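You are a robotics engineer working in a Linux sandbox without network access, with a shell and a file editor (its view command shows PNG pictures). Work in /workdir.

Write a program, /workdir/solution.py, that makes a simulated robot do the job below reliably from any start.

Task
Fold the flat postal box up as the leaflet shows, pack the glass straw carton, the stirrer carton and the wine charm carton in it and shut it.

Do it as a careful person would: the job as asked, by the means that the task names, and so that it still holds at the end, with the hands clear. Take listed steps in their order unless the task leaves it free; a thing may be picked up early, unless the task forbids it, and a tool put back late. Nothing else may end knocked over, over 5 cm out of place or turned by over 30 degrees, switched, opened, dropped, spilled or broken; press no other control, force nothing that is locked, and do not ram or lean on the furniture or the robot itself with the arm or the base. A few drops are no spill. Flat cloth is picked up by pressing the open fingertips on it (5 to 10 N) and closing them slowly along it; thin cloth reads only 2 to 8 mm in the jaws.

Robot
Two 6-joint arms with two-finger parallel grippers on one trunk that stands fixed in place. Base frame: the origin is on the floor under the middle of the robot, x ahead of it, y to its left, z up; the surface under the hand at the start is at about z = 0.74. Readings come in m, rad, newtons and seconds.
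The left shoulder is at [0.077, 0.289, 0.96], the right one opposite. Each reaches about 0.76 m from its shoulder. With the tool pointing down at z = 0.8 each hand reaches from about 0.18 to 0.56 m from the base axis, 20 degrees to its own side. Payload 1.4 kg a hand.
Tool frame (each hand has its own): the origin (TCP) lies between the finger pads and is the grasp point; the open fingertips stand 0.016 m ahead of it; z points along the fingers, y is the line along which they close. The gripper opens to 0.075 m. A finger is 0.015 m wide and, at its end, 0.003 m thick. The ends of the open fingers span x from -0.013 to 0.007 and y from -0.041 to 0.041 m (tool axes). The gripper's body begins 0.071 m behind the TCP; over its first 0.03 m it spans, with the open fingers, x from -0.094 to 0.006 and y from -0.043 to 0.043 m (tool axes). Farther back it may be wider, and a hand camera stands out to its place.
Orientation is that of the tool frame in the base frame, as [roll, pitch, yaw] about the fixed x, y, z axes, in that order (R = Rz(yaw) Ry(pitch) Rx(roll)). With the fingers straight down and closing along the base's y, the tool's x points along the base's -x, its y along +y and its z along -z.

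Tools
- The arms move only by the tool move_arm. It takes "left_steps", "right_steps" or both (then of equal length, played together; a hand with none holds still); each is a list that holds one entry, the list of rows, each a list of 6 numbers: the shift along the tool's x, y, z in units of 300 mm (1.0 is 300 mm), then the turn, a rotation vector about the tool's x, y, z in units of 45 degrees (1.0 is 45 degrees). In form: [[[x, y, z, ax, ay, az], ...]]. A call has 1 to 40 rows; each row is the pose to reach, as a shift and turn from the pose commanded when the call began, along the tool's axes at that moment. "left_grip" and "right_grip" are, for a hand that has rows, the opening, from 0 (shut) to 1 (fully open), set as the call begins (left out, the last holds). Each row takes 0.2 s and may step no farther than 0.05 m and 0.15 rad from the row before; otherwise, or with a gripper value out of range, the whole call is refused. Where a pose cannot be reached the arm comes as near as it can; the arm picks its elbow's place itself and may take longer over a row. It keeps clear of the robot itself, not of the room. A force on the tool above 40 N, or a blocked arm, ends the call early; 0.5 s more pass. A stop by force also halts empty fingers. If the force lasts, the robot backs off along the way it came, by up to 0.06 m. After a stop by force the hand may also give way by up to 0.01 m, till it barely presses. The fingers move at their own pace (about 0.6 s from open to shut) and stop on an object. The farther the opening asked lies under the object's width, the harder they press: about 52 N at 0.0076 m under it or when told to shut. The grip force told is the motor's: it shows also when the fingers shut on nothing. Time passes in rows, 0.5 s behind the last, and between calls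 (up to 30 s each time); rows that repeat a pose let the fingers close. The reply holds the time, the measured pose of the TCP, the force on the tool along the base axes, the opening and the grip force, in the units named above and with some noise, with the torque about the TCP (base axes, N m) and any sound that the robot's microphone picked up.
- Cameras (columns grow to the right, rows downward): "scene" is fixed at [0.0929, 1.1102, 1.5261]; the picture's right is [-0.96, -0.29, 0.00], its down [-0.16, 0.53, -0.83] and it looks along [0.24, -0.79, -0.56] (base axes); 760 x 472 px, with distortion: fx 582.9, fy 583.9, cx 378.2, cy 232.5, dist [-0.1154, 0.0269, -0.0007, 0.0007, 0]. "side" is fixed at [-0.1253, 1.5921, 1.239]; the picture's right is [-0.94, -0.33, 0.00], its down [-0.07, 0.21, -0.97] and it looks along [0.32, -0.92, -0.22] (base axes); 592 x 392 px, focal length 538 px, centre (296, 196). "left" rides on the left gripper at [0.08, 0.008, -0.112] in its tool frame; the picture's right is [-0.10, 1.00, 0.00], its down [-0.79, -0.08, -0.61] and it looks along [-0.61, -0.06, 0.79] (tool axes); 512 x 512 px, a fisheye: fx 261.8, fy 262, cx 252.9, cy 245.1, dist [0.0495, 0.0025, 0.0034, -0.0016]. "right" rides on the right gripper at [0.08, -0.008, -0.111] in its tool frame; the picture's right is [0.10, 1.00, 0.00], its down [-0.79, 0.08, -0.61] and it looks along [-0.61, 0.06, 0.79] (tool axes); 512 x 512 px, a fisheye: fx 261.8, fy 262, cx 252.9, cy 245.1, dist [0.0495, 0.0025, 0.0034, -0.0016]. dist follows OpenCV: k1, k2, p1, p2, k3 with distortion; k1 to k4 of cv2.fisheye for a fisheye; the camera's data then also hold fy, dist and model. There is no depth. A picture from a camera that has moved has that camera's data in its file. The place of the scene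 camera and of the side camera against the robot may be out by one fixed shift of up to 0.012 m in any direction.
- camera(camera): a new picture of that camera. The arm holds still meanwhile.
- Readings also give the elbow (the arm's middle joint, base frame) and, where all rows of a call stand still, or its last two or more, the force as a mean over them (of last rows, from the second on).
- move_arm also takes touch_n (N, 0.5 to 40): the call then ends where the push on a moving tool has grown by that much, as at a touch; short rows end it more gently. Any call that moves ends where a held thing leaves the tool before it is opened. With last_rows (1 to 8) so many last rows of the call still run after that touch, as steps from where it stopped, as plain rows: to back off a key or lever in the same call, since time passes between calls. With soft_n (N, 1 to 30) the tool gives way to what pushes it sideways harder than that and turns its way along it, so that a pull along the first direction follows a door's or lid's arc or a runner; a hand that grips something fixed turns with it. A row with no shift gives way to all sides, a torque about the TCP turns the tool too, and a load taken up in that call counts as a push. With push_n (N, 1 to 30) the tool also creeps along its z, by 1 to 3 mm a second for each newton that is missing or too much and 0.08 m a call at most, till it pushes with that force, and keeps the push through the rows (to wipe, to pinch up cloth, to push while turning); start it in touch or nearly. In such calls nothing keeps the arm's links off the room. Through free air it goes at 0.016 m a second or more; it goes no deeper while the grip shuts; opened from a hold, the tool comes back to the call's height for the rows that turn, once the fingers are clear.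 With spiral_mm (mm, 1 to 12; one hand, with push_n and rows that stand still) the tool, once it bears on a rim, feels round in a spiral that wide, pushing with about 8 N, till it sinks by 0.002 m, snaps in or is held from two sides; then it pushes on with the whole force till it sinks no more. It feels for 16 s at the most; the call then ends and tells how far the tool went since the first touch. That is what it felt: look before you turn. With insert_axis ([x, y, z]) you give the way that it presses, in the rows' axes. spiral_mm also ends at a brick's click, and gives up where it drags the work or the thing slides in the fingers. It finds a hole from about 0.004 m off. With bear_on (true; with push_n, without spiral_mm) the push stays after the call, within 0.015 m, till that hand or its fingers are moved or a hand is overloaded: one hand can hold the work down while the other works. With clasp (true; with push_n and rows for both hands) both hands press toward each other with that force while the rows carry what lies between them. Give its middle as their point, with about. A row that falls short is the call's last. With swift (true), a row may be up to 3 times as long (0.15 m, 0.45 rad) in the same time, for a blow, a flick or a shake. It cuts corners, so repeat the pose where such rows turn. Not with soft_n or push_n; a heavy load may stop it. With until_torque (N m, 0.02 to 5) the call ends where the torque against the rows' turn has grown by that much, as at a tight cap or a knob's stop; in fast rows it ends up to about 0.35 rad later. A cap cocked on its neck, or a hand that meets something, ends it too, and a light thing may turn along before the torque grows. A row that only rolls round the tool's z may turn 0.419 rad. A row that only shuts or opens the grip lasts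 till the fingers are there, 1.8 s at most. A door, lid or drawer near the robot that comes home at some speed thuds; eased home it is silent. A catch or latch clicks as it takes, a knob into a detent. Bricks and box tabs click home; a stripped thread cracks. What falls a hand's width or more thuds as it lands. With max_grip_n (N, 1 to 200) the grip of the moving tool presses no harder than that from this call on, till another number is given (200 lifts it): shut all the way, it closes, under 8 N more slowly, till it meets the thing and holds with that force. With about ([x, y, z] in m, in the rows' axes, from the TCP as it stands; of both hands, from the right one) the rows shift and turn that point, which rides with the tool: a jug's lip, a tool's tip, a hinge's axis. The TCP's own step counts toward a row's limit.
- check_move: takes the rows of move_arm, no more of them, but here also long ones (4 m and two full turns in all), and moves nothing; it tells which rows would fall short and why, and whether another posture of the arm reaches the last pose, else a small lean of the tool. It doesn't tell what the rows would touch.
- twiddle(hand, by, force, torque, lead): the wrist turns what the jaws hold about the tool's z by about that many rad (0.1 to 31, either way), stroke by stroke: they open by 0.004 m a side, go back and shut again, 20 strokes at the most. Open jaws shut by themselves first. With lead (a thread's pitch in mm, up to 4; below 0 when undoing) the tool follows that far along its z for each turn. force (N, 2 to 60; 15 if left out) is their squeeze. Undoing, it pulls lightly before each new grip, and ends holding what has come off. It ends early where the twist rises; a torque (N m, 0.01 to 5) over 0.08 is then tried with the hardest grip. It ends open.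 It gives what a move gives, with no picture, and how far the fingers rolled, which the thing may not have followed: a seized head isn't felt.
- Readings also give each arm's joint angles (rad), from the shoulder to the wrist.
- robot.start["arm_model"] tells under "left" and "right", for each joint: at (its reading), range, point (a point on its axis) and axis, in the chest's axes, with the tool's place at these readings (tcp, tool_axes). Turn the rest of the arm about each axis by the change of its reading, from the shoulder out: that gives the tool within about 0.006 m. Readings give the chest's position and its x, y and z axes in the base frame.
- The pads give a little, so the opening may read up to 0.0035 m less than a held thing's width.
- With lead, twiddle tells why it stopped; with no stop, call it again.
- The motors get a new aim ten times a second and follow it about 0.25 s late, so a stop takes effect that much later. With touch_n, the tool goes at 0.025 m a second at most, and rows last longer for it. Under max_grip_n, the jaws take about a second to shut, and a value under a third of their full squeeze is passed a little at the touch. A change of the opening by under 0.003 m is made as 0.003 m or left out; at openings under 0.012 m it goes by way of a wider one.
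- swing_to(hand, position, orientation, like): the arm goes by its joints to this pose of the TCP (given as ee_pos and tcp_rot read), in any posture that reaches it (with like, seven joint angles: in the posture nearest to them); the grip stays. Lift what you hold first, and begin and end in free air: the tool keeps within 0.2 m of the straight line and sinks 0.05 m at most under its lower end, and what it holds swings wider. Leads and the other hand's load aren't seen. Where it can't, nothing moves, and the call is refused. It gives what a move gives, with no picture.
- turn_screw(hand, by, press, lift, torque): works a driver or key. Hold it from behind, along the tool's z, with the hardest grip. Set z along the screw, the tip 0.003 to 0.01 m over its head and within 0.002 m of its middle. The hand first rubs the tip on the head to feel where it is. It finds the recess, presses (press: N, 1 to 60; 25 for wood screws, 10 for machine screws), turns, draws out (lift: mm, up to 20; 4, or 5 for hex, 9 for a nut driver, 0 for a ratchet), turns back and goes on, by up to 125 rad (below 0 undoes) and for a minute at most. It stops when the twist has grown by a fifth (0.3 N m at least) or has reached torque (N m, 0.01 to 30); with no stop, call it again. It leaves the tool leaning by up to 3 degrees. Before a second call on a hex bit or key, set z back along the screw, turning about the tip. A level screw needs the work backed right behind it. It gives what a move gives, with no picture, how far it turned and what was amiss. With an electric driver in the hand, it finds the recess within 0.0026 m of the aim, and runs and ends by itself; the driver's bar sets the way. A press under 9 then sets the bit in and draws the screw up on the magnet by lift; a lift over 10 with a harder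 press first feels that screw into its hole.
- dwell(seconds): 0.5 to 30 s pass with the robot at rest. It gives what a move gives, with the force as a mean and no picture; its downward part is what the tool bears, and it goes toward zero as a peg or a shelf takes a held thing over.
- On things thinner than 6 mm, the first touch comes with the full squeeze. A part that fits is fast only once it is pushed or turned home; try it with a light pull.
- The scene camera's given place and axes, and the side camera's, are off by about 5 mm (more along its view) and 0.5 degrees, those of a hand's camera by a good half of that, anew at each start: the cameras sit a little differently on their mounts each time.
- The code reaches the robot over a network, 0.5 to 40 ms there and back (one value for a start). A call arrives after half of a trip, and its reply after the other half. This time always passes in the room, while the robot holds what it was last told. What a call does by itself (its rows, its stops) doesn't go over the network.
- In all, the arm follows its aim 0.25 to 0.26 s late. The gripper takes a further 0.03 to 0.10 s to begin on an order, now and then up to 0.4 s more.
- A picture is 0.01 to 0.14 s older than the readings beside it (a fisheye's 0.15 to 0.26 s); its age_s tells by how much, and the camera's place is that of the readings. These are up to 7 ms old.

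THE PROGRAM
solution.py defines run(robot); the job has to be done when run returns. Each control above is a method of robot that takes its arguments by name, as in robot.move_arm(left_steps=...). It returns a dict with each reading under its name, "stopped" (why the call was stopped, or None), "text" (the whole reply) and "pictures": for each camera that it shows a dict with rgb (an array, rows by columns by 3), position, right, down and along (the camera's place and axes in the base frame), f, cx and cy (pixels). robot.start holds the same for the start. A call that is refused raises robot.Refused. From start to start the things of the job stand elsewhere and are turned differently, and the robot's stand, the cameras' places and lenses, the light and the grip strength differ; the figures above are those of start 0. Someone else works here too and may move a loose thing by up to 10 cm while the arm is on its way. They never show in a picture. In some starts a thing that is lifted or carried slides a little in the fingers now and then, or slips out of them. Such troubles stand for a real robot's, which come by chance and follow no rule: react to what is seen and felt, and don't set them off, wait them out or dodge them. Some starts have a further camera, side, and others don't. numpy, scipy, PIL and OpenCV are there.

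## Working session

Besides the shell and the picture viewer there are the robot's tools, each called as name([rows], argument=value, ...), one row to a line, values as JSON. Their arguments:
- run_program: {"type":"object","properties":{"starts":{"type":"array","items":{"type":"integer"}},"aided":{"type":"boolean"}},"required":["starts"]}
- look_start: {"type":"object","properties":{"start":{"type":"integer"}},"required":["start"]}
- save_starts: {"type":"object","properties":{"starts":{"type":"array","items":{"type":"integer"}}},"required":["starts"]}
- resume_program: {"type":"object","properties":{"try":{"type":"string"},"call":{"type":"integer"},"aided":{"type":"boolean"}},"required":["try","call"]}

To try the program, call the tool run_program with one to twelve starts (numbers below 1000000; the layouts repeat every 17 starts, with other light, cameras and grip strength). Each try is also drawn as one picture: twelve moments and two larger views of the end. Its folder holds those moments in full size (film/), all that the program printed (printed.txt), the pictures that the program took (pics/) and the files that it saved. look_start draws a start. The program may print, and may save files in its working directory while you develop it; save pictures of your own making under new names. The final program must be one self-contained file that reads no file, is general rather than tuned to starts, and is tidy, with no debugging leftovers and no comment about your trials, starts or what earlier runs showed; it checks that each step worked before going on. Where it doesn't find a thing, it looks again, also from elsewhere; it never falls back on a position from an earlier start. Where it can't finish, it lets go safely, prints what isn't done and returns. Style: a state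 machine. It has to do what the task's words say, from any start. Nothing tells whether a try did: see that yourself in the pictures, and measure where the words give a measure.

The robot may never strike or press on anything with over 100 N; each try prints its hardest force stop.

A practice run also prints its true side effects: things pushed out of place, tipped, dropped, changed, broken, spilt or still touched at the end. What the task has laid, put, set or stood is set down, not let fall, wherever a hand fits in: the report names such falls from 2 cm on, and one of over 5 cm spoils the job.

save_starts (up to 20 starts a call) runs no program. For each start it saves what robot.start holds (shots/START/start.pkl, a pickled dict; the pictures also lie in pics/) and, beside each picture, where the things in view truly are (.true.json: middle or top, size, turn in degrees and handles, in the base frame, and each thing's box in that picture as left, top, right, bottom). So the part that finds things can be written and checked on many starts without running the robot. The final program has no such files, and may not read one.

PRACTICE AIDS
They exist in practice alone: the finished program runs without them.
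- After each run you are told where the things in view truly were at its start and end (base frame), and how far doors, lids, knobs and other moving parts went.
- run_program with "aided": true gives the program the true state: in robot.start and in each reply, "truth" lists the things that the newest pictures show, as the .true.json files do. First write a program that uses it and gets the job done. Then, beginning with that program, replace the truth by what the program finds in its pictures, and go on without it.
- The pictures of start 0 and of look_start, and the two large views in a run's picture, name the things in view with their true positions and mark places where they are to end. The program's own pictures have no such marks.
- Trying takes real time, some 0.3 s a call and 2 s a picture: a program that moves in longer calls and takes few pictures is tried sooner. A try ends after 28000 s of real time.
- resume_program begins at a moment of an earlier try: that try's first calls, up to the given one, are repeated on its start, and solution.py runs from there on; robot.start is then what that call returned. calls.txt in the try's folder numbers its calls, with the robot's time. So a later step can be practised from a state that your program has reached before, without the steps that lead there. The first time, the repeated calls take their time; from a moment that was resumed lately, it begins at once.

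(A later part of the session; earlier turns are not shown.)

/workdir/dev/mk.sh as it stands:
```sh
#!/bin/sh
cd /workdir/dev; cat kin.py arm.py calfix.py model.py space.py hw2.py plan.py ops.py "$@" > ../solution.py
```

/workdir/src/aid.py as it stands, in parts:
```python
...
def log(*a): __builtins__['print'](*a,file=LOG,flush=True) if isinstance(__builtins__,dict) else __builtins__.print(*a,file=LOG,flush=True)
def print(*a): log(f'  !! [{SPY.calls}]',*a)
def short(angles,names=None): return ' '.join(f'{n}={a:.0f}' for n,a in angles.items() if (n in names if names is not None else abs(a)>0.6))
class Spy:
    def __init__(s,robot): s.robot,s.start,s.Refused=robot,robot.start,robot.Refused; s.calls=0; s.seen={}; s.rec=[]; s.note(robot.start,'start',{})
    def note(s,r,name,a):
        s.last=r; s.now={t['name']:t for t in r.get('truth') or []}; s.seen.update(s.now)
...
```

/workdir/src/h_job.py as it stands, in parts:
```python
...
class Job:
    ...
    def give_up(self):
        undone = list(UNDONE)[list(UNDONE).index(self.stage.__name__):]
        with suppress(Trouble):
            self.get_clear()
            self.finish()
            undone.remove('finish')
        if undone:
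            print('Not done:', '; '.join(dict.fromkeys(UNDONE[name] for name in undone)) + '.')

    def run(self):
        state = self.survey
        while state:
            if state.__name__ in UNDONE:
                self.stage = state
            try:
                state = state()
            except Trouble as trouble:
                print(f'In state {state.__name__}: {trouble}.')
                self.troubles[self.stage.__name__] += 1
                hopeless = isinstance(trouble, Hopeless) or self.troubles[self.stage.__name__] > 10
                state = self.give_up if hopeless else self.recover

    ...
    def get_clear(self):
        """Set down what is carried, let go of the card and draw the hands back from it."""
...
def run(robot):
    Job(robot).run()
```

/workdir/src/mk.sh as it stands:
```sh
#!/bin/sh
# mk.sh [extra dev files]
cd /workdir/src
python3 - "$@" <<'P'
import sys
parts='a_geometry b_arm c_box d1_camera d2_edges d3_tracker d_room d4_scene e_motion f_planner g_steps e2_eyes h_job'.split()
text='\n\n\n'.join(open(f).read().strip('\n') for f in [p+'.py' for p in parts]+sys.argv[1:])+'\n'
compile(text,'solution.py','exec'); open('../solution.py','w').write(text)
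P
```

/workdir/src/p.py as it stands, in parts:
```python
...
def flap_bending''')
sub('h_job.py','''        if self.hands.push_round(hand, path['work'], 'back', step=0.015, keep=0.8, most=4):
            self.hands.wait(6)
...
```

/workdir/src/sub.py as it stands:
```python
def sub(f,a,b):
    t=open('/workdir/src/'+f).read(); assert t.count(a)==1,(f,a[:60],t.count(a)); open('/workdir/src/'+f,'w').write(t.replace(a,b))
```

```bash
cd /workdir/src; cat > /tmp/e1.py <<'E'
from sub import sub
sub('h_job.py','''        with suppress(Trouble):
            self.get_clear()
''','''        with suppress(Exception):
            self.get_clear()
''')
sub('h_job.py','''    def run(self):
        state = self.survey
''','''    def run(self):
        """Go from state to state. Whatever goes wrong, the hands are first taken off the work."""
        state = self.survey
''')
sub('h_job.py','''            except Trouble as trouble:
''','''            except Exception as trouble:
''')
sub('aid.py','''def print(*a): log(f'  !! [{SPY.calls}]',*a)
''','''def print(*a):
    import sys
    log(f'  !! [{SPY.calls}]',*a)
    if sys.exc_info()[0] and not isinstance(sys.exc_info()[1],Trouble): log('Traceback',traceback.format_exc()[-900:])
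''')
E
PYTHONPATH=. python3 /tmp/e1.py; python3 -c "
from scipy import ndimage; import numpy as np
o=ndimage.maximum_filter1d(np.zeros((0,21),np.float32),3); print(o.shape,(o[:,10:11]>o[:,np.r_[1:7,14:20]]).mean(1))"; ./mk.sh truth.py aid.py; ls ../start0/pics; python3 - <<'E'
import cv2
im=cv2.imread('/workdir/shots/329/pics/'+sorted(f for f in __import__('os').listdir('/workdir/shots/329/pics') if 'scene' in f and f.endswith('png'))[0])
cv2.imwrite('/workdir/v/a.png',cv2.resize(im[40:250,280:490],None,fx=5,fy=5,interpolation=cv2.INTER_LANCZOS4))
E
```

```text
(0, 21) []
000_left.json
000_left.png
000_right.json
000_right.png
000_scene.json
000_scene.png
000_side.json
000_side.png
```

View /workdir/v/a.png

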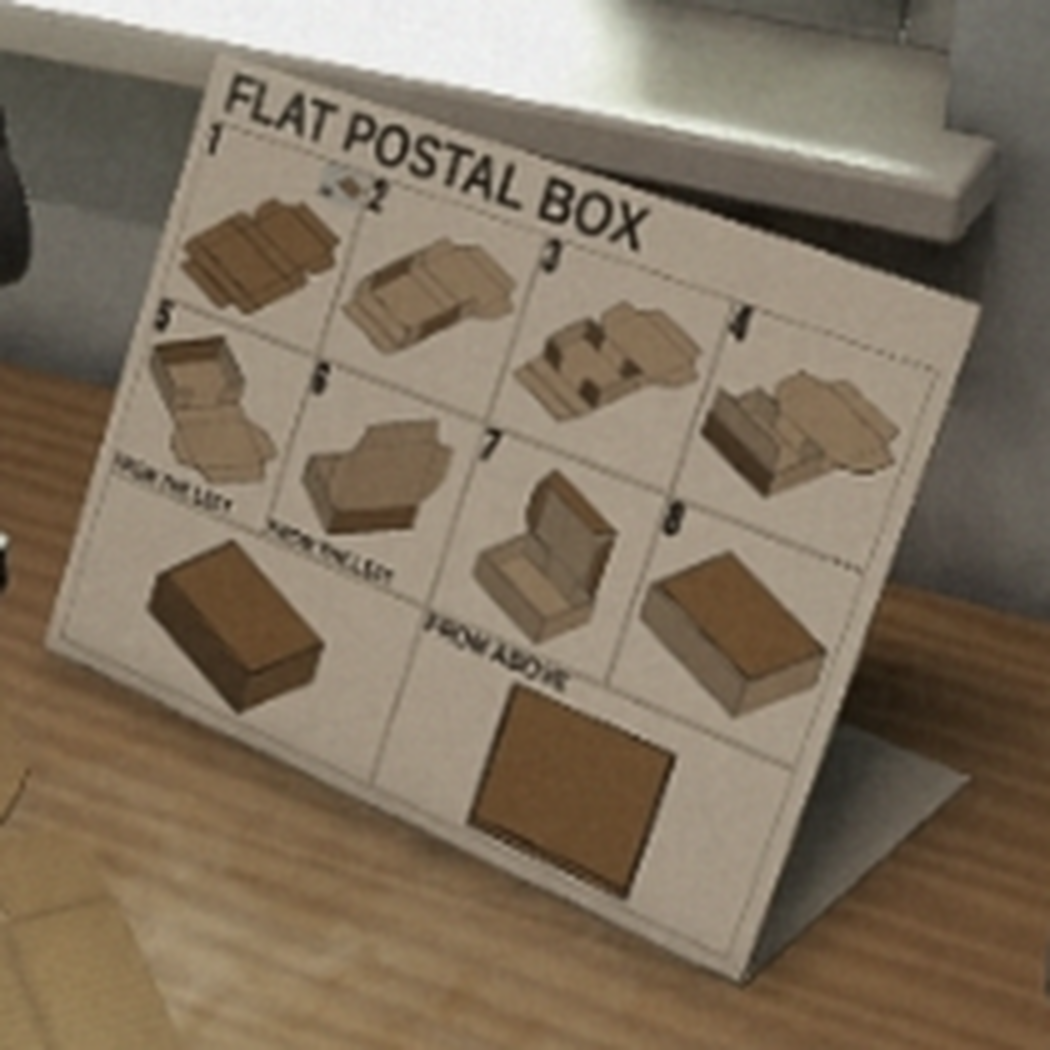

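run_program(starts=[408,409,410,411,412,413,414,415], aided=true)

```text
start 408: the program ran to its end; ended at 1640 s after 931 calls; force stops 0; side effects: none; picture: runs/126_start408/film.png
truly, at the start (base frame, m): flat postal box middle [0.393, 0.166, 0.741], turned -92.0 degrees; glass straw carton middle [0.25, -0.157, 0.753], turned 71.0 degrees; flat postal box inside top [0.395, 0.166, 0.743], turned -92.0 degrees; stirrer carton middle [0.319, -0.185, 0.753], turned 68.0 degrees; wine charm carton middle [0.387, -0.212, 0.754], turned 65.0 degrees; flat postal box front wall middle [0.29, 0.169, 0.741], turned to -0.0 degrees (shut 90.0, open 0.0); flat postal box wall top middle [0.26, 0.17, 0.741], turned to -0.0 degrees (shut 90.0, open 0.0); white order tray middle [0.319, -0.185, 0.746], turned 68.0 degrees; flat postal box inner wall middle [0.231, 0.171, 0.741], turned to 0.0 degrees (shut 90.0, open 0.0); flat postal box right front ear middle [0.287, 0.041, 0.741], turned to -0.0 degrees (shut 90.0, open 0.0); flat postal box right side middle [0.39, 0.038, 0.741], turned to 0.0 degrees (shut 90.0, open 0.0); flat postal box left front ear middle [0.295, 0.297, 0.741], turned to -0.0 degrees (shut 90.0, open 0.0); flat postal box left side middle [0.397, 0.294, 0.741], turned to 0.0 degrees (shut 90.0, open 0.0); flat postal box back wall middle [0.497, 0.163, 0.741], turned to -0.0 degrees (shut 90.0, open 0.0); flat postal box right back ear middle [0.492, 0.035, 0.741], turned to 0.0 degrees (shut 90.0, open 0.0); flat postal box left back ear middle [0.5, 0.291, 0.741], turned to 0.0 degrees (shut 90.0, open 0.0)
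truly, at the end (base frame, m): flat postal box middle [0.362, 0.087, 0.741], turned -8.0 degrees; glass straw carton middle [0.362, 0.097, 0.752], turned 81.0 degrees; flat postal box inside top [0.362, 0.089, 0.743], turned -8.0 degrees; stirrer carton middle [0.409, 0.086, 0.752], turned 81.0 degrees; wine charm carton middle [0.308, 0.103, 0.753], turned 81.0 degrees; white order tray middle [0.319, -0.185, 0.746], turned 68.0 degrees; flat postal box wall top middle [0.351, 0.014, 0.795], turned to 87.8 degrees (shut 90.0, open 0.0); flat postal box back wall middle [0.373, 0.164, 0.768], turned to 87.9 degrees (shut 90.0, open 0.0); flat postal box left back ear middle [0.302, 0.169, 0.768], turned to 91.3 degrees (shut 90.0, open 0.0); flat postal box right front ear middle [0.422, 0.004, 0.768], turned to 89.6 degrees (shut 90.0, open 0.0); flat postal box front wall middle [0.351, 0.011, 0.768], turned to 89.5 degrees (shut 90.0, open 0.0); flat postal box right back ear middle [0.444, 0.148, 0.768], turned to 91.4 degrees (shut 90.0, open 0.0); flat postal box inner wall middle [0.352, 0.018, 0.769], turned to 91.4 degrees (shut 90.0, open 0.0); flat postal box lid flap middle [0.352, 0.022, 0.766], turned to 85.3 degrees (shut 90.0, open 0.0); flat postal box lid middle [0.363, 0.094, 0.792], turned to 94.5 degrees (shut 90.0, open 0.0); flat postal box left front ear middle [0.28, 0.025, 0.768], turned to 89.6 degrees (shut 90.0, open 0.0)
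truly, parts that move: flat postal box front wall turns from 90 (shut) to 0 (open) degrees: -0 at the start, -3.3 to 90.6 on the way, 89.5 at the end; flat postal box wall top turns from 90 (shut) to 0 (open) degrees: -0 at the start, -0.3 to 98.6 on the way, 87.8 at the end; flat postal box inner wall turns from 90 (shut) to 0 (open) degrees: 0 at the start, 0 to 108.7 on the way, 91.4 at the end; flat postal box right front ear turns from 90 (shut) to 0 (open) degrees: -0 at the start, -76.2 to 160.5 on the way, 89.6 at the end; flat postal box right side turns from 90 (shut) to 0 (open) degrees: 0 at the start, 0 to 160.5 on the way, 90.7 at the end; flat postal box left front ear turns from 90 (shut) to 0 (open) degrees: -0 at the start, -71.6 to 160.9 on the way, 89.6 at the end; flat postal box left side turns from 90 (shut) to 0 (open) degrees: 0 at the start, 0 to 159.1 on the way, 90.5 at the end; flat postal box back wall turns from 90 (shut) to 0 (open) degrees: -0 at the start, -1.6 to 90.6 on the way, 87.9 at the end

start 409: the program ran to its end; ended at 1849 s after 1075 calls; force stops 2, the hardest at 40 N; side effects: none; picture: runs/126_start409/film.png
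truly, at the start (base frame, m): flat postal box middle [0.352, 0.164, 0.741], turned -106.0 degrees; glass straw carton middle [0.329, -0.269, 0.753], turned 157.0 degrees; flat postal box inside top [0.354, 0.164, 0.743], turned -106.0 degrees; stirrer carton middle [0.362, -0.202, 0.753], turned 154.0 degrees; wine charm carton middle [0.395, -0.137, 0.754], turned 151.0 degrees; white order tray middle [0.362, -0.202, 0.746], turned 154.0 degrees; flat postal box right side middle [0.316, 0.042, 0.741], turned to 0.0 degrees (shut 90.0, open 0.0); flat postal box right front ear middle [0.218, 0.071, 0.741], turned to -0.0 degrees (shut 90.0, open 0.0); flat postal box front wall middle [0.253, 0.194, 0.741], turned to -0.0 degrees (shut 90.0, open 0.0); flat postal box right back ear middle [0.414, 0.013, 0.741], turned to 0.0 degrees (shut 90.0, open 0.0); flat postal box wall top middle [0.225, 0.202, 0.741], turned to -0.0 degrees (shut 90.0, open 0.0); flat postal box back wall middle [0.451, 0.135, 0.741], turned to -0.0 degrees (shut 90.0, open 0.0); flat postal box inner wall middle [0.196, 0.21, 0.741], turned to -0.0 degrees (shut 90.0, open 0.0); flat postal box left side middle [0.389, 0.287, 0.741], turned to 0.0 degrees (shut 90.0, open 0.0); flat postal box left front ear middle [0.29, 0.316, 0.741], turned to -0.0 degrees (shut 90.0, open 0.0); flat postal box right lid wing middle [0.515, -0.006, 0.741], turned to 0.0 degrees (shut 90.0, open 0.0)
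truly, at the end (base frame, m): flat postal box middle [0.356, 0.093, 0.741], turned -8.0 degrees; glass straw carton middle [0.354, 0.103, 0.752], turned -99.0 degrees; flat postal box inside top [0.356, 0.095, 0.743], turned -8.0 degrees; stirrer carton middle [0.403, 0.093, 0.752], turned -99.0 degrees; wine charm carton middle [0.303, 0.112, 0.753], turned -99.0 degrees; white order tray middle [0.363, -0.201, 0.746], turned 154.0 degrees; flat postal box back wall middle [0.367, 0.17, 0.768], turned to 87.8 degrees (shut 90.0, open 0.0); flat postal box wall top middle [0.345, 0.021, 0.795], turned to 89.5 degrees (shut 90.0, open 0.0); flat postal box left back ear middle [0.295, 0.176, 0.767], turned to 90.8 degrees (shut 90.0, open 0.0); flat postal box right back ear middle [0.437, 0.155, 0.768], turned to 90.9 degrees (shut 90.0, open 0.0); flat postal box front wall middle [0.345, 0.017, 0.768], turned to 89.5 degrees (shut 90.0, open 0.0); flat postal box inner wall middle [0.346, 0.024, 0.769], turned to 89.7 degrees (shut 90.0, open 0.0); flat postal box lid flap middle [0.346, 0.029, 0.767], turned to 85.4 degrees (shut 90.0, open 0.0); flat postal box lid middle [0.357, 0.1, 0.792], turned to 94.4 degrees (shut 90.0, open 0.0); flat postal box left front ear middle [0.274, 0.031, 0.768], turned to 89.6 degrees (shut 90.0, open 0.0); yellow t-shirt middle [0.579, -0.428, 0.772], its own corners (two of the hem, then the upper outer ends) [[0.575, -0.349, 0.741], [0.583, -0.421, 0.741], [0.481, -0.477, 0.741], [0.656, -0.373, 0.741]], the middle of its top edge [0.557, -0.512, 0.745], 20% lying open
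truly, parts that move: flat postal box right side turns from 90 (shut) to 0 (open) degrees: 0 at the start, 0 to 156.2 on the way, 90.6 at the end; flat postal box right front ear turns from 90 (shut) to 0 (open) degrees: -0 at the start, -62.7 to 160.5 on the way, 89.6 at the end; flat postal box front wall turns from 90 (shut) to 0 (open) degrees: -0 at the start, -3 to 90.6 on the way, 89.5 at the end; flat postal box right back ear turns from 90 (shut) to 0 (open) degrees: 0 at the start, -57.6 to 161.9 on the way, 90.9 at the end; flat postal box wall top turns from 90 (shut) to 0 (open) degrees: -0 at the start, -0.2 to 98.6 on the way, 89.5 at the end; flat postal box back wall turns from 90 (shut) to 0 (open) degrees: -0 at the start, -1.6 to 88.7 on the way, 87.8 at the end; flat postal box inner wall turns from 90 (shut) to 0 (open) degrees: -0 at the start, -0.1 to 109.4 on the way, 89.7 at the end; flat postal box left side turns from 90 (shut) to 0 (open) degrees: 0 at the start, 0 to 159.3 on the way, 91 at the end

start 410: the program ran to its end; ended at 1654 s after 935 calls; force stops 0; side effects: none; picture: runs/126_start410/film.png
truly, at the start (base frame, m): flat postal box middle [0.449, 0.145, 0.741], turned -89.0 degrees; glass straw carton middle [0.455, -0.109, 0.753], turned 21.0 degrees; flat postal box inside top [0.45, 0.145, 0.743], turned -89.0 degrees; stirrer carton middle [0.478, -0.18, 0.753], turned 18.0 degrees; wine charm carton middle [0.501, -0.249, 0.754], turned 15.0 degrees; white order tray middle [0.478, -0.18, 0.746], turned 18.0 degrees; flat postal box inner wall middle [0.286, 0.143, 0.741], turned to -0.0 degrees (shut 90.0, open 0.0); flat postal box wall top middle [0.315, 0.144, 0.741], turned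 to -0.0 degrees (shut 90.0, open 0.0); flat postal box right front ear middle [0.347, 0.016, 0.741], turned to -0.0 degrees (shut 90.0, open 0.0); flat postal box front wall middle [0.345, 0.144, 0.741], turned to -0.0 degrees (shut 90.0, open 0.0); flat postal box right side middle [0.45, 0.017, 0.741], turned to 0.0 degrees (shut 90.0, open 0.0); flat postal box left front ear middle [0.345, 0.272, 0.741], turned to -0.0 degrees (shut 90.0, open 0.0); flat postal box right back ear middle [0.552, 0.018, 0.741], turned to 0.0 degrees (shut 90.0, open 0.0); flat postal box left side middle [0.447, 0.273, 0.741], turned to 0.0 degrees (shut 90.0, open 0.0); flat postal box back wall middle [0.552, 0.146, 0.741], turned to -0.0 degrees (shut 90.0, open 0.0); yellow t-shirt middle [0.679, -0.428, 0.772], its own corners (two of the hem, then the upper outer ends) [[0.675, -0.349, 0.741], [0.683, -0.421, 0.741], [0.581, -0.477, 0.741], [0.756, -0.373, 0.741]], the middle of its top edge [0.657, -0.512, 0.745], 20% lying open
truly, at the end (base frame, m): flat postal box middle [0.388, 0.1, 0.741], turned -8.0 degrees; glass straw carton middle [0.388, 0.108, 0.752], turned 81.0 degrees; flat postal box inside top [0.389, 0.101, 0.743], turned -8.0 degrees; stirrer carton middle [0.437, 0.098, 0.752], turned 81.0 degrees; wine charm carton middle [0.334, 0.114, 0.753], turned 81.0 degrees; white order tray middle [0.478, -0.18, 0.746], turned 18.0 degrees; flat postal box left back ear middle [0.327, 0.181, 0.768], turned to 92.2 degrees (shut 90.0, open 0.0); flat postal box back wall middle [0.4, 0.176, 0.768], turned to 88.0 degrees (shut 90.0, open 0.0); flat postal box wall top middle [0.378, 0.027, 0.795], turned to 86.7 degrees (shut 90.0, open 0.0); flat postal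 box front wall middle [0.377, 0.024, 0.768], turned to 89.5 degrees (shut 90.0, open 0.0); flat postal box inner wall middle [0.378, 0.031, 0.769], turned to 92.5 degrees (shut 90.0, open 0.0); flat postal box right front ear middle [0.449, 0.017, 0.767], turned to 89.6 degrees (shut 90.0, open 0.0); flat postal box right back ear middle [0.47, 0.16, 0.767], turned to 92.8 degrees (shut 90.0, open 0.0); flat postal box lid flap middle [0.379, 0.035, 0.768], turned to 86.1 degrees (shut 90.0, open 0.0); flat postal box lid middle [0.389, 0.106, 0.792], turned to 93.8 degrees (shut 90.0, open 0.0); flat postal box left front ear middle [0.306, 0.037, 0.768], turned to 89.6 degrees (shut 90.0, open 0.0)
truly, parts that move: flat postal box inner wall turns from 90 (shut) to 0 (open) degrees: -0 at the start, -0.1 to 109.3 on the way, 92.5 at the end; flat postal box wall top turns from 90 (shut) to 0 (open) degrees: -0 at the start, -0.2 to 98.5 on the way, 86.7 at the end; flat postal box right front ear turns from 90 (shut) to 0 (open) degrees: -0 at the start, -76.6 to 158.4 on the way, 89.6 at the end; flat postal box front wall turns from 90 (shut) to 0 (open) degrees: -0 at the start, -2.9 to 90.6 on the way, 89.5 at the end; flat postal box right side turns from 90 (shut) to 0 (open) degrees: 0 at the start, 0 to 160.6 on the way, 91.1 at the end; flat postal box left front ear turns from 90 (shut) to 0 (open) degrees: -0 at the start, -37.4 to 161 on the way, 89.6 at the end; flat postal box right back ear turns from 90 (shut) to 0 (open) degrees: 0 at the start, -76.6 to 161.5 on the way, 92.8 at the end; flat postal box left side turns from 90 (shut) to 0 (open) degrees: 0 at the start, 0 to 150.4 on the way, 89.8 at the end

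start 411: the program ran to its end; ended at 1145 s after 611 calls; force stops 1, the hardest at 40 N; side effects: none; picture: runs/126_start411/film.png
truly, at the start (base frame, m): flat postal box middle [0.467, 0.347, 0.741], turned -101.0 degrees; glass straw carton middle [0.428, 0.005, 0.753], turned 50.0 degrees; flat postal box inside top [0.468, 0.347, 0.743], turned -101.0 degrees; stirrer carton middle [0.483, -0.046, 0.753], turned 47.0 degrees; wine charm carton middle [0.536, -0.096, 0.754], turned 44.0 degrees; flat postal box right front ear middle [0.342, 0.241, 0.741], turned to -0.0 degrees (shut 90.0, open 0.0); flat postal box wall top middle [0.336, 0.372, 0.741], turned to -0.0 degrees (shut 90.0, open 0.0); flat postal box inner wall middle [0.307, 0.378, 0.741], turned to 0.0 degrees (shut 90.0, open 0.0); flat postal box front wall middle [0.365, 0.367, 0.741], turned to -0.0 degrees (shut 90.0, open 0.0); flat postal box right side middle [0.443, 0.221, 0.741], turned to 0.0 degrees (shut 90.0, open 0.0); flat postal box right back ear middle [0.544, 0.203, 0.741], turned to 0.0 degrees (shut 90.0, open 0.0); flat postal box left front ear middle [0.39, 0.492, 0.741], turned to -0.0 degrees (shut 90.0, open 0.0); flat postal box back wall middle [0.568, 0.328, 0.741], turned to -0.0 degrees (shut 90.0, open 0.0); flat postal box left side middle [0.49, 0.473, 0.741], turned to 0.0 degrees (shut 90.0, open 0.0); yellow t-shirt middle [0.629, -0.328, 0.772], its own corners (two of the hem, then the upper outer ends) [[0.625, -0.249, 0.741], [0.633, -0.321, 0.741], [0.531, -0.377, 0.741], [0.706, -0.273, 0.741]], the middle of its top edge [0.607, -0.412, 0.745], 20% lying open; flat postal box right lid wing middle [0.646, 0.194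, 0.741], turned to 0.0 degrees (shut 90.0, open 0.0)
truly, at the end (base frame, m): flat postal box middle [0.352, 0.198, 0.742], turned 92.0 degrees; glass straw carton middle [0.428, 0.005, 0.753], turned 50.0 degrees; flat postal box inside top [0.351, 0.198, 0.743], turned 92.0 degrees; stirrer carton middle [0.483, -0.046, 0.753], turned 47.0 degrees; wine charm carton middle [0.536, -0.096, 0.754], turned 44.0 degrees; flat postal box right side middle [0.348, 0.299, 0.769], turned to 89.9 degrees (shut 90.0, open 0.0); flat postal box right front ear middle [0.423, 0.273, 0.768], turned to 89.4 degrees (shut 90.0, open 0.0); flat postal box inner wall middle [0.444, 0.202, 0.81], turned to 20.2 degrees (shut 90.0, open 0.0); flat postal box right back ear middle [0.279, 0.268, 0.769], turned to 95.3 degrees (shut 90.0, open 0.0); flat postal box wall top middle [0.461, 0.202, 0.786], turned to 56.5 degrees (shut 90.0, open 0.0); flat postal box front wall middle [0.445, 0.202, 0.762], turned to 51.5 degrees (shut 90.0, open 0.0); white order tray middle [0.483, -0.046, 0.746], turned 47.0 degrees; yellow t-shirt middle [0.629, -0.328, 0.772], its own corners (two of the hem, then the upper outer ends) [[0.625, -0.249, 0.741], [0.633, -0.321, 0.741], [0.531, -0.377, 0.741], [0.706, -0.273, 0.741]], the middle of its top edge [0.607, -0.412, 0.745], 20% lying open; flat postal box back wall middle [0.249, 0.194, 0.742], turned to -0.8 degrees (shut 90.0, open 0.0); flat postal box right lid wing middle [0.143, 0.307, 0.74], turned to 0.1 degrees (shut 90.0, open 0.0); flat postal box left front ear middle [0.429, 0.128, 0.769], turned to 89.4 degrees (shut 90.0, open 0.0)
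truly, parts that move: flat postal box right front ear turns from 90 (shut) to 0 (open) degrees: -0 at the start, -70.1 to 161.1 on the way, 89.4 at the end; flat postal box wall top turns from 90 (shut) to 0 (open) degrees: -0 at the start, -0.2 to 98.4 on the way, 56.5 at the end; flat postal box inner wall turns from 90 (shut) to 0 (open) degrees: 0 at the start, 0 to 43.2 on the way, 20.2 at the end; flat postal box front wall turns from 90 (shut) to 0 (open) degrees: -0 at the start, -2.4 to 90.8 on the way, 51.5 at the end; flat postal box right side turns from 90 (shut) to 0 (open) degrees: 0 at the start, 0 to 158.7 on the way, 89.9 at the end; flat postal box right back ear turns from 90 (shut) to 0 (open) degrees: 0 at the start, -70.1 to 161.3 on the way, 95.3 at the end; flat postal box left front ear turns from 90 (shut) to 0 (open) degrees: -0 at the start, -51.4 to 161.1 on the way, 89.4 at the end; flat postal box back wall turns from 90 (shut) to 0 (open) degrees: -0 at the start, -1.7 to 4.3 on the way, -0.8 at the end

start 412: the program ran to its end; ended at 1837 s after 1054 calls; force stops 2, the hardest at 40 N; side effects: none; picture: runs/126_start412/film.png
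truly, at the start (base frame, m): flat postal box middle [0.425, 0.233, 0.741], turned -64.0 degrees; glass straw carton middle [0.635, -0.188, 0.753], turned -124.0 degrees; flat postal box inside top [0.427, 0.234, 0.743], turned -64.0 degrees; stirrer carton middle [0.575, -0.143, 0.753], turned -127.0 degrees; wine charm carton middle [0.517, -0.098, 0.754], turned -130.0 degrees; flat postal box inner wall middle [0.279, 0.162, 0.741], turned to -0.0 degrees (shut 90.0, open 0.0); flat postal box wall top middle [0.306, 0.175, 0.741], turned to -0.0 degrees (shut 90.0, open 0.0); flat postal box front wall middle [0.333, 0.188, 0.741], turned to -0.0 degrees (shut 90.0, open 0.0); flat postal box right front ear middle [0.389, 0.073, 0.741], turned to -0.0 degrees (shut 90.0, open 0.0); flat postal box left front ear middle [0.277, 0.304, 0.741], turned to -0.0 degrees (shut 90.0, open 0.0); flat postal box right side middle [0.481, 0.118, 0.741], turned to 0.0 degrees (shut 90.0, open 0.0); flat postal box left side middle [0.369, 0.349, 0.741], turned to 0.0 degrees (shut 90.0, open 0.0); flat postal box back wall middle [0.518, 0.279, 0.741], turned to -0.0 degrees (shut 90.0, open 0.0); flat postal box right back ear middle [0.574, 0.163, 0.741], turned to 0.0 degrees (shut 90.0, open 0.0); flat postal box left back ear middle [0.462, 0.393, 0.741], turned to 0.0 degrees (shut 90.0, open 0.0); yellow t-shirt middle [0.679, -0.428, 0.772], its own corners (two of the hem, then the upper outer ends) [[0.675, -0.349, 0.741], [0.683, -0.421, 0.741], [0.581, -0.477, 0.741], [0.756, -0.373, 0.741]], the middle of its top edge [0.657, -0.512, 0.745], 20% lying open
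truly, at the end (base frame, m): flat postal box middle [0.41, 0.119, 0.741], turned -11.0 degrees; glass straw carton middle [0.409, 0.127, 0.752], turned -102.0 degrees; flat postal box inside top [0.41, 0.121, 0.743], turned -11.0 degrees; stirrer carton middle [0.457, 0.116, 0.752], turned -102.0 degrees; wine charm carton middle [0.355, 0.136, 0.753], turned -101.0 degrees; flat postal box left back ear middle [0.353, 0.203, 0.768], turned to 92.4 degrees (shut 90.0, open 0.0); flat postal box back wall middle [0.425, 0.195, 0.768], turned to 87.9 degrees (shut 90.0, open 0.0); flat postal box lid middle [0.411, 0.126, 0.794], turned to 92.6 degrees (shut 90.0, open 0.0); flat postal box left lid wing middle [0.317, 0.141, 0.774], turned to 95.4 degrees (shut 90.0, open 0.0); flat postal box wall top middle [0.396, 0.047, 0.795], turned to 87.8 degrees (shut 90.0, open 0.0); flat postal box right back ear middle [0.494, 0.176, 0.767], turned to 93.1 degrees (shut 90.0, open 0.0); white order tray middle [0.575, -0.143, 0.746], turned -127.0 degrees; flat postal box left side middle [0.31, 0.138, 0.768], turned to 89.8 degrees (shut 90.0, open 0.0); flat postal box front wall middle [0.395, 0.043, 0.768], turned to 89.5 degrees (shut 90.0, open 0.0); flat postal box inner wall middle [0.397, 0.05, 0.769], turned to 91.4 degrees (shut 90.0, open 0.0); flat postal box right front ear middle [0.466, 0.033, 0.767], turned to 89.6 degrees (shut 90.0, open 0.0)
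truly, parts that move: flat postal box inner wall turns from 90 (shut) to 0 (open) degrees: -0 at the start, -0.1 to 108.4 on the way, 91.4 at the end; flat postal box wall top turns from 90 (shut) to 0 (open) degrees: -0 at the start, -0.3 to 98.5 on the way, 87.8 at the end; flat postal box front wall turns from 90 (shut) to 0 (open) degrees: -0 at the start, -2.9 to 90.6 on the way, 89.5 at the end; flat postal box right front ear turns from 90 (shut) to 0 (open) degrees: -0 at the start, -76.3 to 160.8 on the way, 89.6 at the end; flat postal box left front ear turns from 90 (shut) to 0 (open) degrees: -0 at the start, -59.2 to 159 on the way, 89.6 at the end; flat postal box right side turns from 90 (shut) to 0 (open) degrees: 0 at the start, 0 to 160.3 on the way, 91.1 at the end; flat postal box left side turns from 90 (shut) to 0 (open) degrees: 0 at the start, 0 to 156.6 on the way, 89.8 at the end; flat postal box back wall turns from 90 (shut) to 0 (open) degrees: -0 at the start, -1.6 to 89.5 on the way, 87.9 at the end

start 413: the program ran to its end; ended at 1009 s after 566 calls; force stops 0; side effects: postal box front is still touched; postal box inner is still touched; picture: runs/126_start413/film.png
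truly, at the start (base frame, m): flat postal box middle [0.387, 0.286, 0.741], turned 26.0 degrees; glass straw carton middle [0.244, -0.133, 0.753], turned 90.0 degrees; flat postal box inside top [0.386, 0.287, 0.743], turned 26.0 degrees; stirrer carton middle [0.319, -0.137, 0.753], turned 87.0 degrees; wine charm carton middle [0.392, -0.142, 0.754], turned 84.0 degrees; flat postal box left side middle [0.272, 0.229, 0.741], turned to 0.0 degrees (shut 90.0, open 0.0); white order tray middle [0.319, -0.137, 0.746], turned 87.0 degrees; flat postal box left front ear middle [0.317, 0.137, 0.741], turned to -0.0 degrees (shut 90.0, open 0.0); flat postal box front wall middle [0.433, 0.193, 0.741], turned to -0.0 degrees (shut 90.0, open 0.0); flat postal box left back ear middle [0.227, 0.322, 0.741], turned to 0.0 degrees (shut 90.0, open 0.0); flat postal box wall top middle [0.446, 0.166, 0.741], turned to -0.0 degrees (shut 90.0, open 0.0); flat postal box back wall middle [0.342, 0.379, 0.741], turned to -0.0 degrees (shut 90.0, open 0.0); flat postal box inner wall middle [0.459, 0.14, 0.741], turned to 0.0 degrees (shut 90.0, open 0.0); flat postal box right side middle [0.502, 0.342, 0.741], turned to 0.0 degrees (shut 90.0, open 0.0); flat postal box left lid wing middle [0.192, 0.418, 0.741], turned to 0.0 degrees (shut 90.0, open 0.0); flat postal box right front ear middle [0.547, 0.25, 0.741], turned to -0.0 degrees (shut 90.0, open 0.0)
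truly, at the end (base frame, m): flat postal box middle [0.409, 0.169, 0.741], turned -9.0 degrees; glass straw carton middle [0.244, -0.133, 0.753], turned 90.0 degrees; flat postal box inside top [0.41, 0.171, 0.743], turned -9.0 degrees; stirrer carton middle [0.319, -0.137, 0.753], turned 87.0 degrees; wine charm carton middle [0.392, -0.142, 0.754], turned 84.0 degrees; flat postal box inner wall middle [0.401, 0.116, 0.772], turned to 46.7 degrees (shut 90.0, open 0.0); flat postal box front wall middle [0.397, 0.094, 0.768], turned to 90.5 degrees (shut 90.0, open 0.0); flat postal box wall top middle [0.398, 0.098, 0.794], turned to 97.9 degrees (shut 90.0, open 0.0); flat postal box back wall middle [0.426, 0.271, 0.742], turned to 0.1 degrees (shut 90.0, open 0.0); flat postal box right back ear middle [0.491, 0.227, 0.767], turned to 96.1 degrees (shut 90.0, open 0.0); flat postal box left front ear middle [0.327, 0.109, 0.767], turned to 91.9 degrees (shut 90.0, open 0.0); flat postal box right front ear middle [0.468, 0.087, 0.767], turned to 91.9 degrees (shut 90.0, open 0.0); flat postal box left back ear middle [0.35, 0.25, 0.767], turned to 95.3 degrees (shut 90.0, open 0.0); flat postal box left side middle [0.31, 0.185, 0.768], turned to 91.3 degrees (shut 90.0, open 0.0); flat postal box right side middle [0.509, 0.153, 0.768], turned to 91.4 degrees (shut 90.0, open 0.0); flat postal box lid middle [0.442, 0.368, 0.742], turned to -0.1 degrees (shut 90.0, open 0.0)
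truly, parts that move: flat postal box left side turns from 90 (shut) to 0 (open) degrees: 0 at the start, 0 to 155.8 on the way, 91.3 at the end; flat postal box left front ear turns from 90 (shut) to 0 (open) degrees: -0 at the start, -61.4 to 160.8 on the way, 91.9 at the end; flat postal box front wall turns from 90 (shut) to 0 (open) degrees: -0 at the start, -2.4 to 90.6 on the way, 90.5 at the end; flat postal box left back ear turns from 90 (shut) to 0 (open) degrees: 0 at the start, -58.2 to 160.8 on the way, 95.3 at the end; flat postal box wall top turns from 90 (shut) to 0 (open) degrees: -0 at the start, -0.3 to 98.7 on the way, 97.9 at the end; flat postal box back wall turns from 90 (shut) to 0 (open) degrees: -0 at the start, -2 to 0.7 on the way, 0.1 at the end; flat postal box inner wall turns from 90 (shut) to 0 (open) degrees: 0 at the start, 0 to 46.7 on the way, 46.7 at the end; flat postal box right side turns from 90 (shut) to 0 (open) degrees: 0 at the start, 0 to 153.6 on the way, 91.4 at the end

start 414: the program ran to its end; ended at 2034 s after 1162 calls; force stops 1, the hardest at 40 N; side effects: none; picture: runs/126_start414/film.png
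truly, at the start (base frame, m): flat postal box middle [0.415, 0.251, 0.741], turned -43.0 degrees; glass straw carton middle [0.411, -0.178, 0.753], turned -123.0 degrees; flat postal box inside top [0.416, 0.252, 0.743], turned -43.0 degrees; stirrer carton middle [0.35, -0.134, 0.753], turned -126.0 degrees; wine charm carton middle [0.291, -0.09, 0.754], turned -129.0 degrees; flat postal box front wall middle [0.344, 0.175, 0.741], turned to -0.0 degrees (shut 90.0, open 0.0); white order tray middle [0.35, -0.134, 0.746], turned -126.0 degrees; flat postal box wall top middle [0.324, 0.154, 0.741], turned to -0.0 degrees (shut 90.0, open 0.0); flat postal box inner wall middle [0.304, 0.132, 0.741], turned to 0.0 degrees (shut 90.0, open 0.0); flat postal box left front ear middle [0.252, 0.264, 0.741], turned to -0.0 degrees (shut 90.0, open 0.0); flat postal box right front ear middle [0.438, 0.088, 0.741], turned to -0.0 degrees (shut 90.0, open 0.0); flat postal box left side middle [0.322, 0.338, 0.741], turned to 0.0 degrees (shut 90.0, open 0.0); flat postal box right side middle [0.508, 0.163, 0.741], turned to 0.0 degrees (shut 90.0, open 0.0); flat postal box back wall middle [0.486, 0.326, 0.741], turned to -0.0 degrees (shut 90.0, open 0.0); flat postal box left back ear middle [0.392, 0.413, 0.741], turned to 0.0 degrees (shut 90.0, open 0.0); flat postal box right back ear middle [0.579, 0.238, 0.741], turned to 0.0 degrees (shut 90.0, open 0.0)
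truly, at the end (base frame, m): flat postal box middle [0.367, 0.124, 0.741], turned -8.0 degrees; glass straw carton middle [0.366, 0.137, 0.752], turned -99.0 degrees; flat postal box inside top [0.367, 0.126, 0.743], turned -8.0 degrees; stirrer carton middle [0.414, 0.124, 0.752], turned -99.0 degrees; wine charm carton middle [0.312, 0.145, 0.753], turned -98.0 degrees; white order tray middle [0.351, -0.143, 0.746], turned -125.0 degrees; flat postal box back wall middle [0.377, 0.201, 0.768], turned to 88.0 degrees (shut 90.0, open 0.0); flat postal box left back ear middle [0.305, 0.206, 0.768], turned to 91.9 degrees (shut 90.0, open 0.0); flat postal box right back ear middle [0.448, 0.186, 0.768], turned to 92.4 degrees (shut 90.0, open 0.0); flat postal box lid middle [0.367, 0.131, 0.791], turned to 94.6 degrees (shut 90.0, open 0.0); flat postal box wall top middle [0.356, 0.052, 0.795], turned to 87.2 degrees (shut 90.0, open 0.0); flat postal box left lid wing middle [0.273, 0.142, 0.771], turned to 96.4 degrees (shut 90.0, open 0.0); flat postal box left side middle [0.266, 0.139, 0.768], turned to 89.8 degrees (shut 90.0, open 0.0); flat postal box right front ear middle [0.427, 0.042, 0.768], turned to 89.6 degrees (shut 90.0, open 0.0); flat postal box front wall middle [0.356, 0.048, 0.768], turned to 89.5 degrees (shut 90.0, open 0.0); flat postal box inner wall middle [0.357, 0.055, 0.769], turned to 92.0 degrees (shut 90.0, open 0.0)
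truly, parts that move: flat postal box front wall turns from 90 (shut) to 0 (open) degrees: -0 at the start, -3.2 to 90.6 on the way, 89.5 at the end; flat postal box wall top turns from 90 (shut) to 0 (open) degrees: -0 at the start, -0.3 to 98.3 on the way, 87.2 at the end; flat postal box inner wall turns from 90 (shut) to 0 (open) degrees: 0 at the start, -0.1 to 109.5 on the way, 92 at the end; flat postal box left front ear turns from 90 (shut) to 0 (open) degrees: -0 at the start, -33.9 to 158.8 on the way, 89.6 at the end; flat postal box right front ear turns from 90 (shut) to 0 (open) degrees: -0 at the start, -75.9 to 160.3 on the way, 89.6 at the end; flat postal box left side turns from 90 (shut) to 0 (open) degrees: 0 at the start, 0 to 149.7 on the way, 89.8 at the end; flat postal box right side turns from 90 (shut) to 0 (open) degrees: 0 at the start, 0 to 160.4 on the way, 90.6 at the end; flat postal box back wall turns from 90 (shut) to 0 (open) degrees: -0 at the start, -1.9 to 88.1 on the way, 88 at the end

start 415: the program ran to its end; ended at 1852 s after 1043 calls; force stops 0; side effects: none; picture: runs/126_start415/film.png
truly, at the start (base frame, m): flat postal box middle [0.462, 0.085, 0.741], turned -64.0 degrees; glass straw carton middle [0.49, -0.207, 0.753], turned 54.0 degrees; flat postal box inside top [0.463, 0.086, 0.743], turned -64.0 degrees; stirrer carton middle [0.548, -0.254, 0.753], turned 51.0 degrees; wine charm carton middle [0.605, -0.3, 0.754], turned 48.0 degrees; flat postal box inner wall middle [0.316, 0.014, 0.741], turned to -0.0 degrees (shut 90.0, open 0.0); flat postal box wall top middle [0.342, 0.027, 0.741], turned to -0.0 degrees (shut 90.0, open 0.0); flat postal box front wall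 middle [0.369, 0.04, 0.741], turned to -0.0 degrees (shut 90.0, open 0.0); flat postal box left front ear middle [0.314, 0.155, 0.741], turned to -0.0 degrees (shut 90.0, open 0.0); flat postal box right front ear middle [0.425, -0.075, 0.741], turned to -0.0 degrees (shut 90.0, open 0.0); flat postal box left side middle [0.406, 0.2, 0.741], turned to 0.0 degrees (shut 90.0, open 0.0); flat postal box right side middle [0.518, -0.03, 0.741], turned to 0.0 degrees (shut 90.0, open 0.0); flat postal box back wall middle [0.555, 0.13, 0.741], turned to -0.0 degrees (shut 90.0, open 0.0); flat postal box left back ear middle [0.498, 0.245, 0.741], turned to 0.0 degrees (shut 90.0, open 0.0); yellow t-shirt middle [0.629, -0.528, 0.772], its own corners (two of the hem, then the upper outer ends) [[0.625, -0.449, 0.741], [0.633, -0.521, 0.741], [0.531, -0.577, 0.741], [0.706, -0.473, 0.741]], the middle of its top edge [0.607, -0.612, 0.745], 20% lying open; flat postal box right back ear middle [0.61, 0.014, 0.741], turned to 0.0 degrees (shut 90.0, open 0.0)
truly, at the end (base frame, m): flat postal box middle [0.356, 0.125, 0.741], turned -8.0 degrees; glass straw carton middle [0.356, 0.134, 0.752], turned 80.0 degrees; flat postal box inside top [0.356, 0.127, 0.743], turned -8.0 degrees; stirrer carton middle [0.403, 0.123, 0.752], turned 82.0 degrees; wine charm carton middle [0.302, 0.139, 0.753], turned 82.0 degrees; flat postal box back wall middle [0.366, 0.202, 0.768], turned to 87.9 degrees (shut 90.0, open 0.0); flat postal box left back ear middle [0.294, 0.207, 0.768], turned to 91.3 degrees (shut 90.0, open 0.0); white order tray middle [0.548, -0.254, 0.746], turned 51.0 degrees; flat postal box right back ear middle [0.436, 0.187, 0.768], turned to 91.8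 degrees (shut 90.0, open 0.0); flat postal box lid middle [0.357, 0.132, 0.791], turned to 94.7 degrees (shut 90.0, open 0.0); flat postal box wall top middle [0.346, 0.053, 0.795], turned to 87.8 degrees (shut 90.0, open 0.0); flat postal box left lid wing middle [0.264, 0.142, 0.771], turned to 101.7 degrees (shut 90.0, open 0.0); flat postal box right front ear middle [0.417, 0.043, 0.768], turned to 89.6 degrees (shut 90.0, open 0.0); flat postal box front wall middle [0.345, 0.049, 0.768], turned to 89.5 degrees (shut 90.0, open 0.0); flat postal box left side middle [0.255, 0.139, 0.768], turned to 89.8 degrees (shut 90.0, open 0.0); flat postal box inner wall middle [0.346, 0.056, 0.769], turned to 91.4 degrees (shut 90.0, open 0.0)
truly, parts that move: flat postal box inner wall turns from 90 (shut) to 0 (open) degrees: -0 at the start, -0.1 to 107.5 on the way, 91.4 at the end; flat postal box wall top turns from 90 (shut) to 0 (open) degrees: -0 at the start, -0.3 to 98.8 on the way, 87.8 at the end; flat postal box front wall turns from 90 (shut) to 0 (open) degrees: -0 at the start, -2 to 90.6 on the way, 89.5 at the end; flat postal box left front ear turns from 90 (shut) to 0 (open) degrees: -0 at the start, -73.7 to 160.4 on the way, 89.6 at the end; flat postal box right front ear turns from 90 (shut) to 0 (open) degrees: -0 at the start, -74.2 to 160.8 on the way, 89.6 at the end; flat postal box left side turns from 90 (shut) to 0 (open) degrees: 0 at the start, 0 to 159.7 on the way, 89.8 at the end; flat postal box right side turns from 90 (shut) to 0 (open) degrees: 0 at the start, 0 to 159.8 on the way, 90.9 at the end; flat postal box back wall turns from 90 (shut) to 0 (open) degrees: -0 at the start, -1.6 to 87.9 on the way, 87.9 at the end
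```

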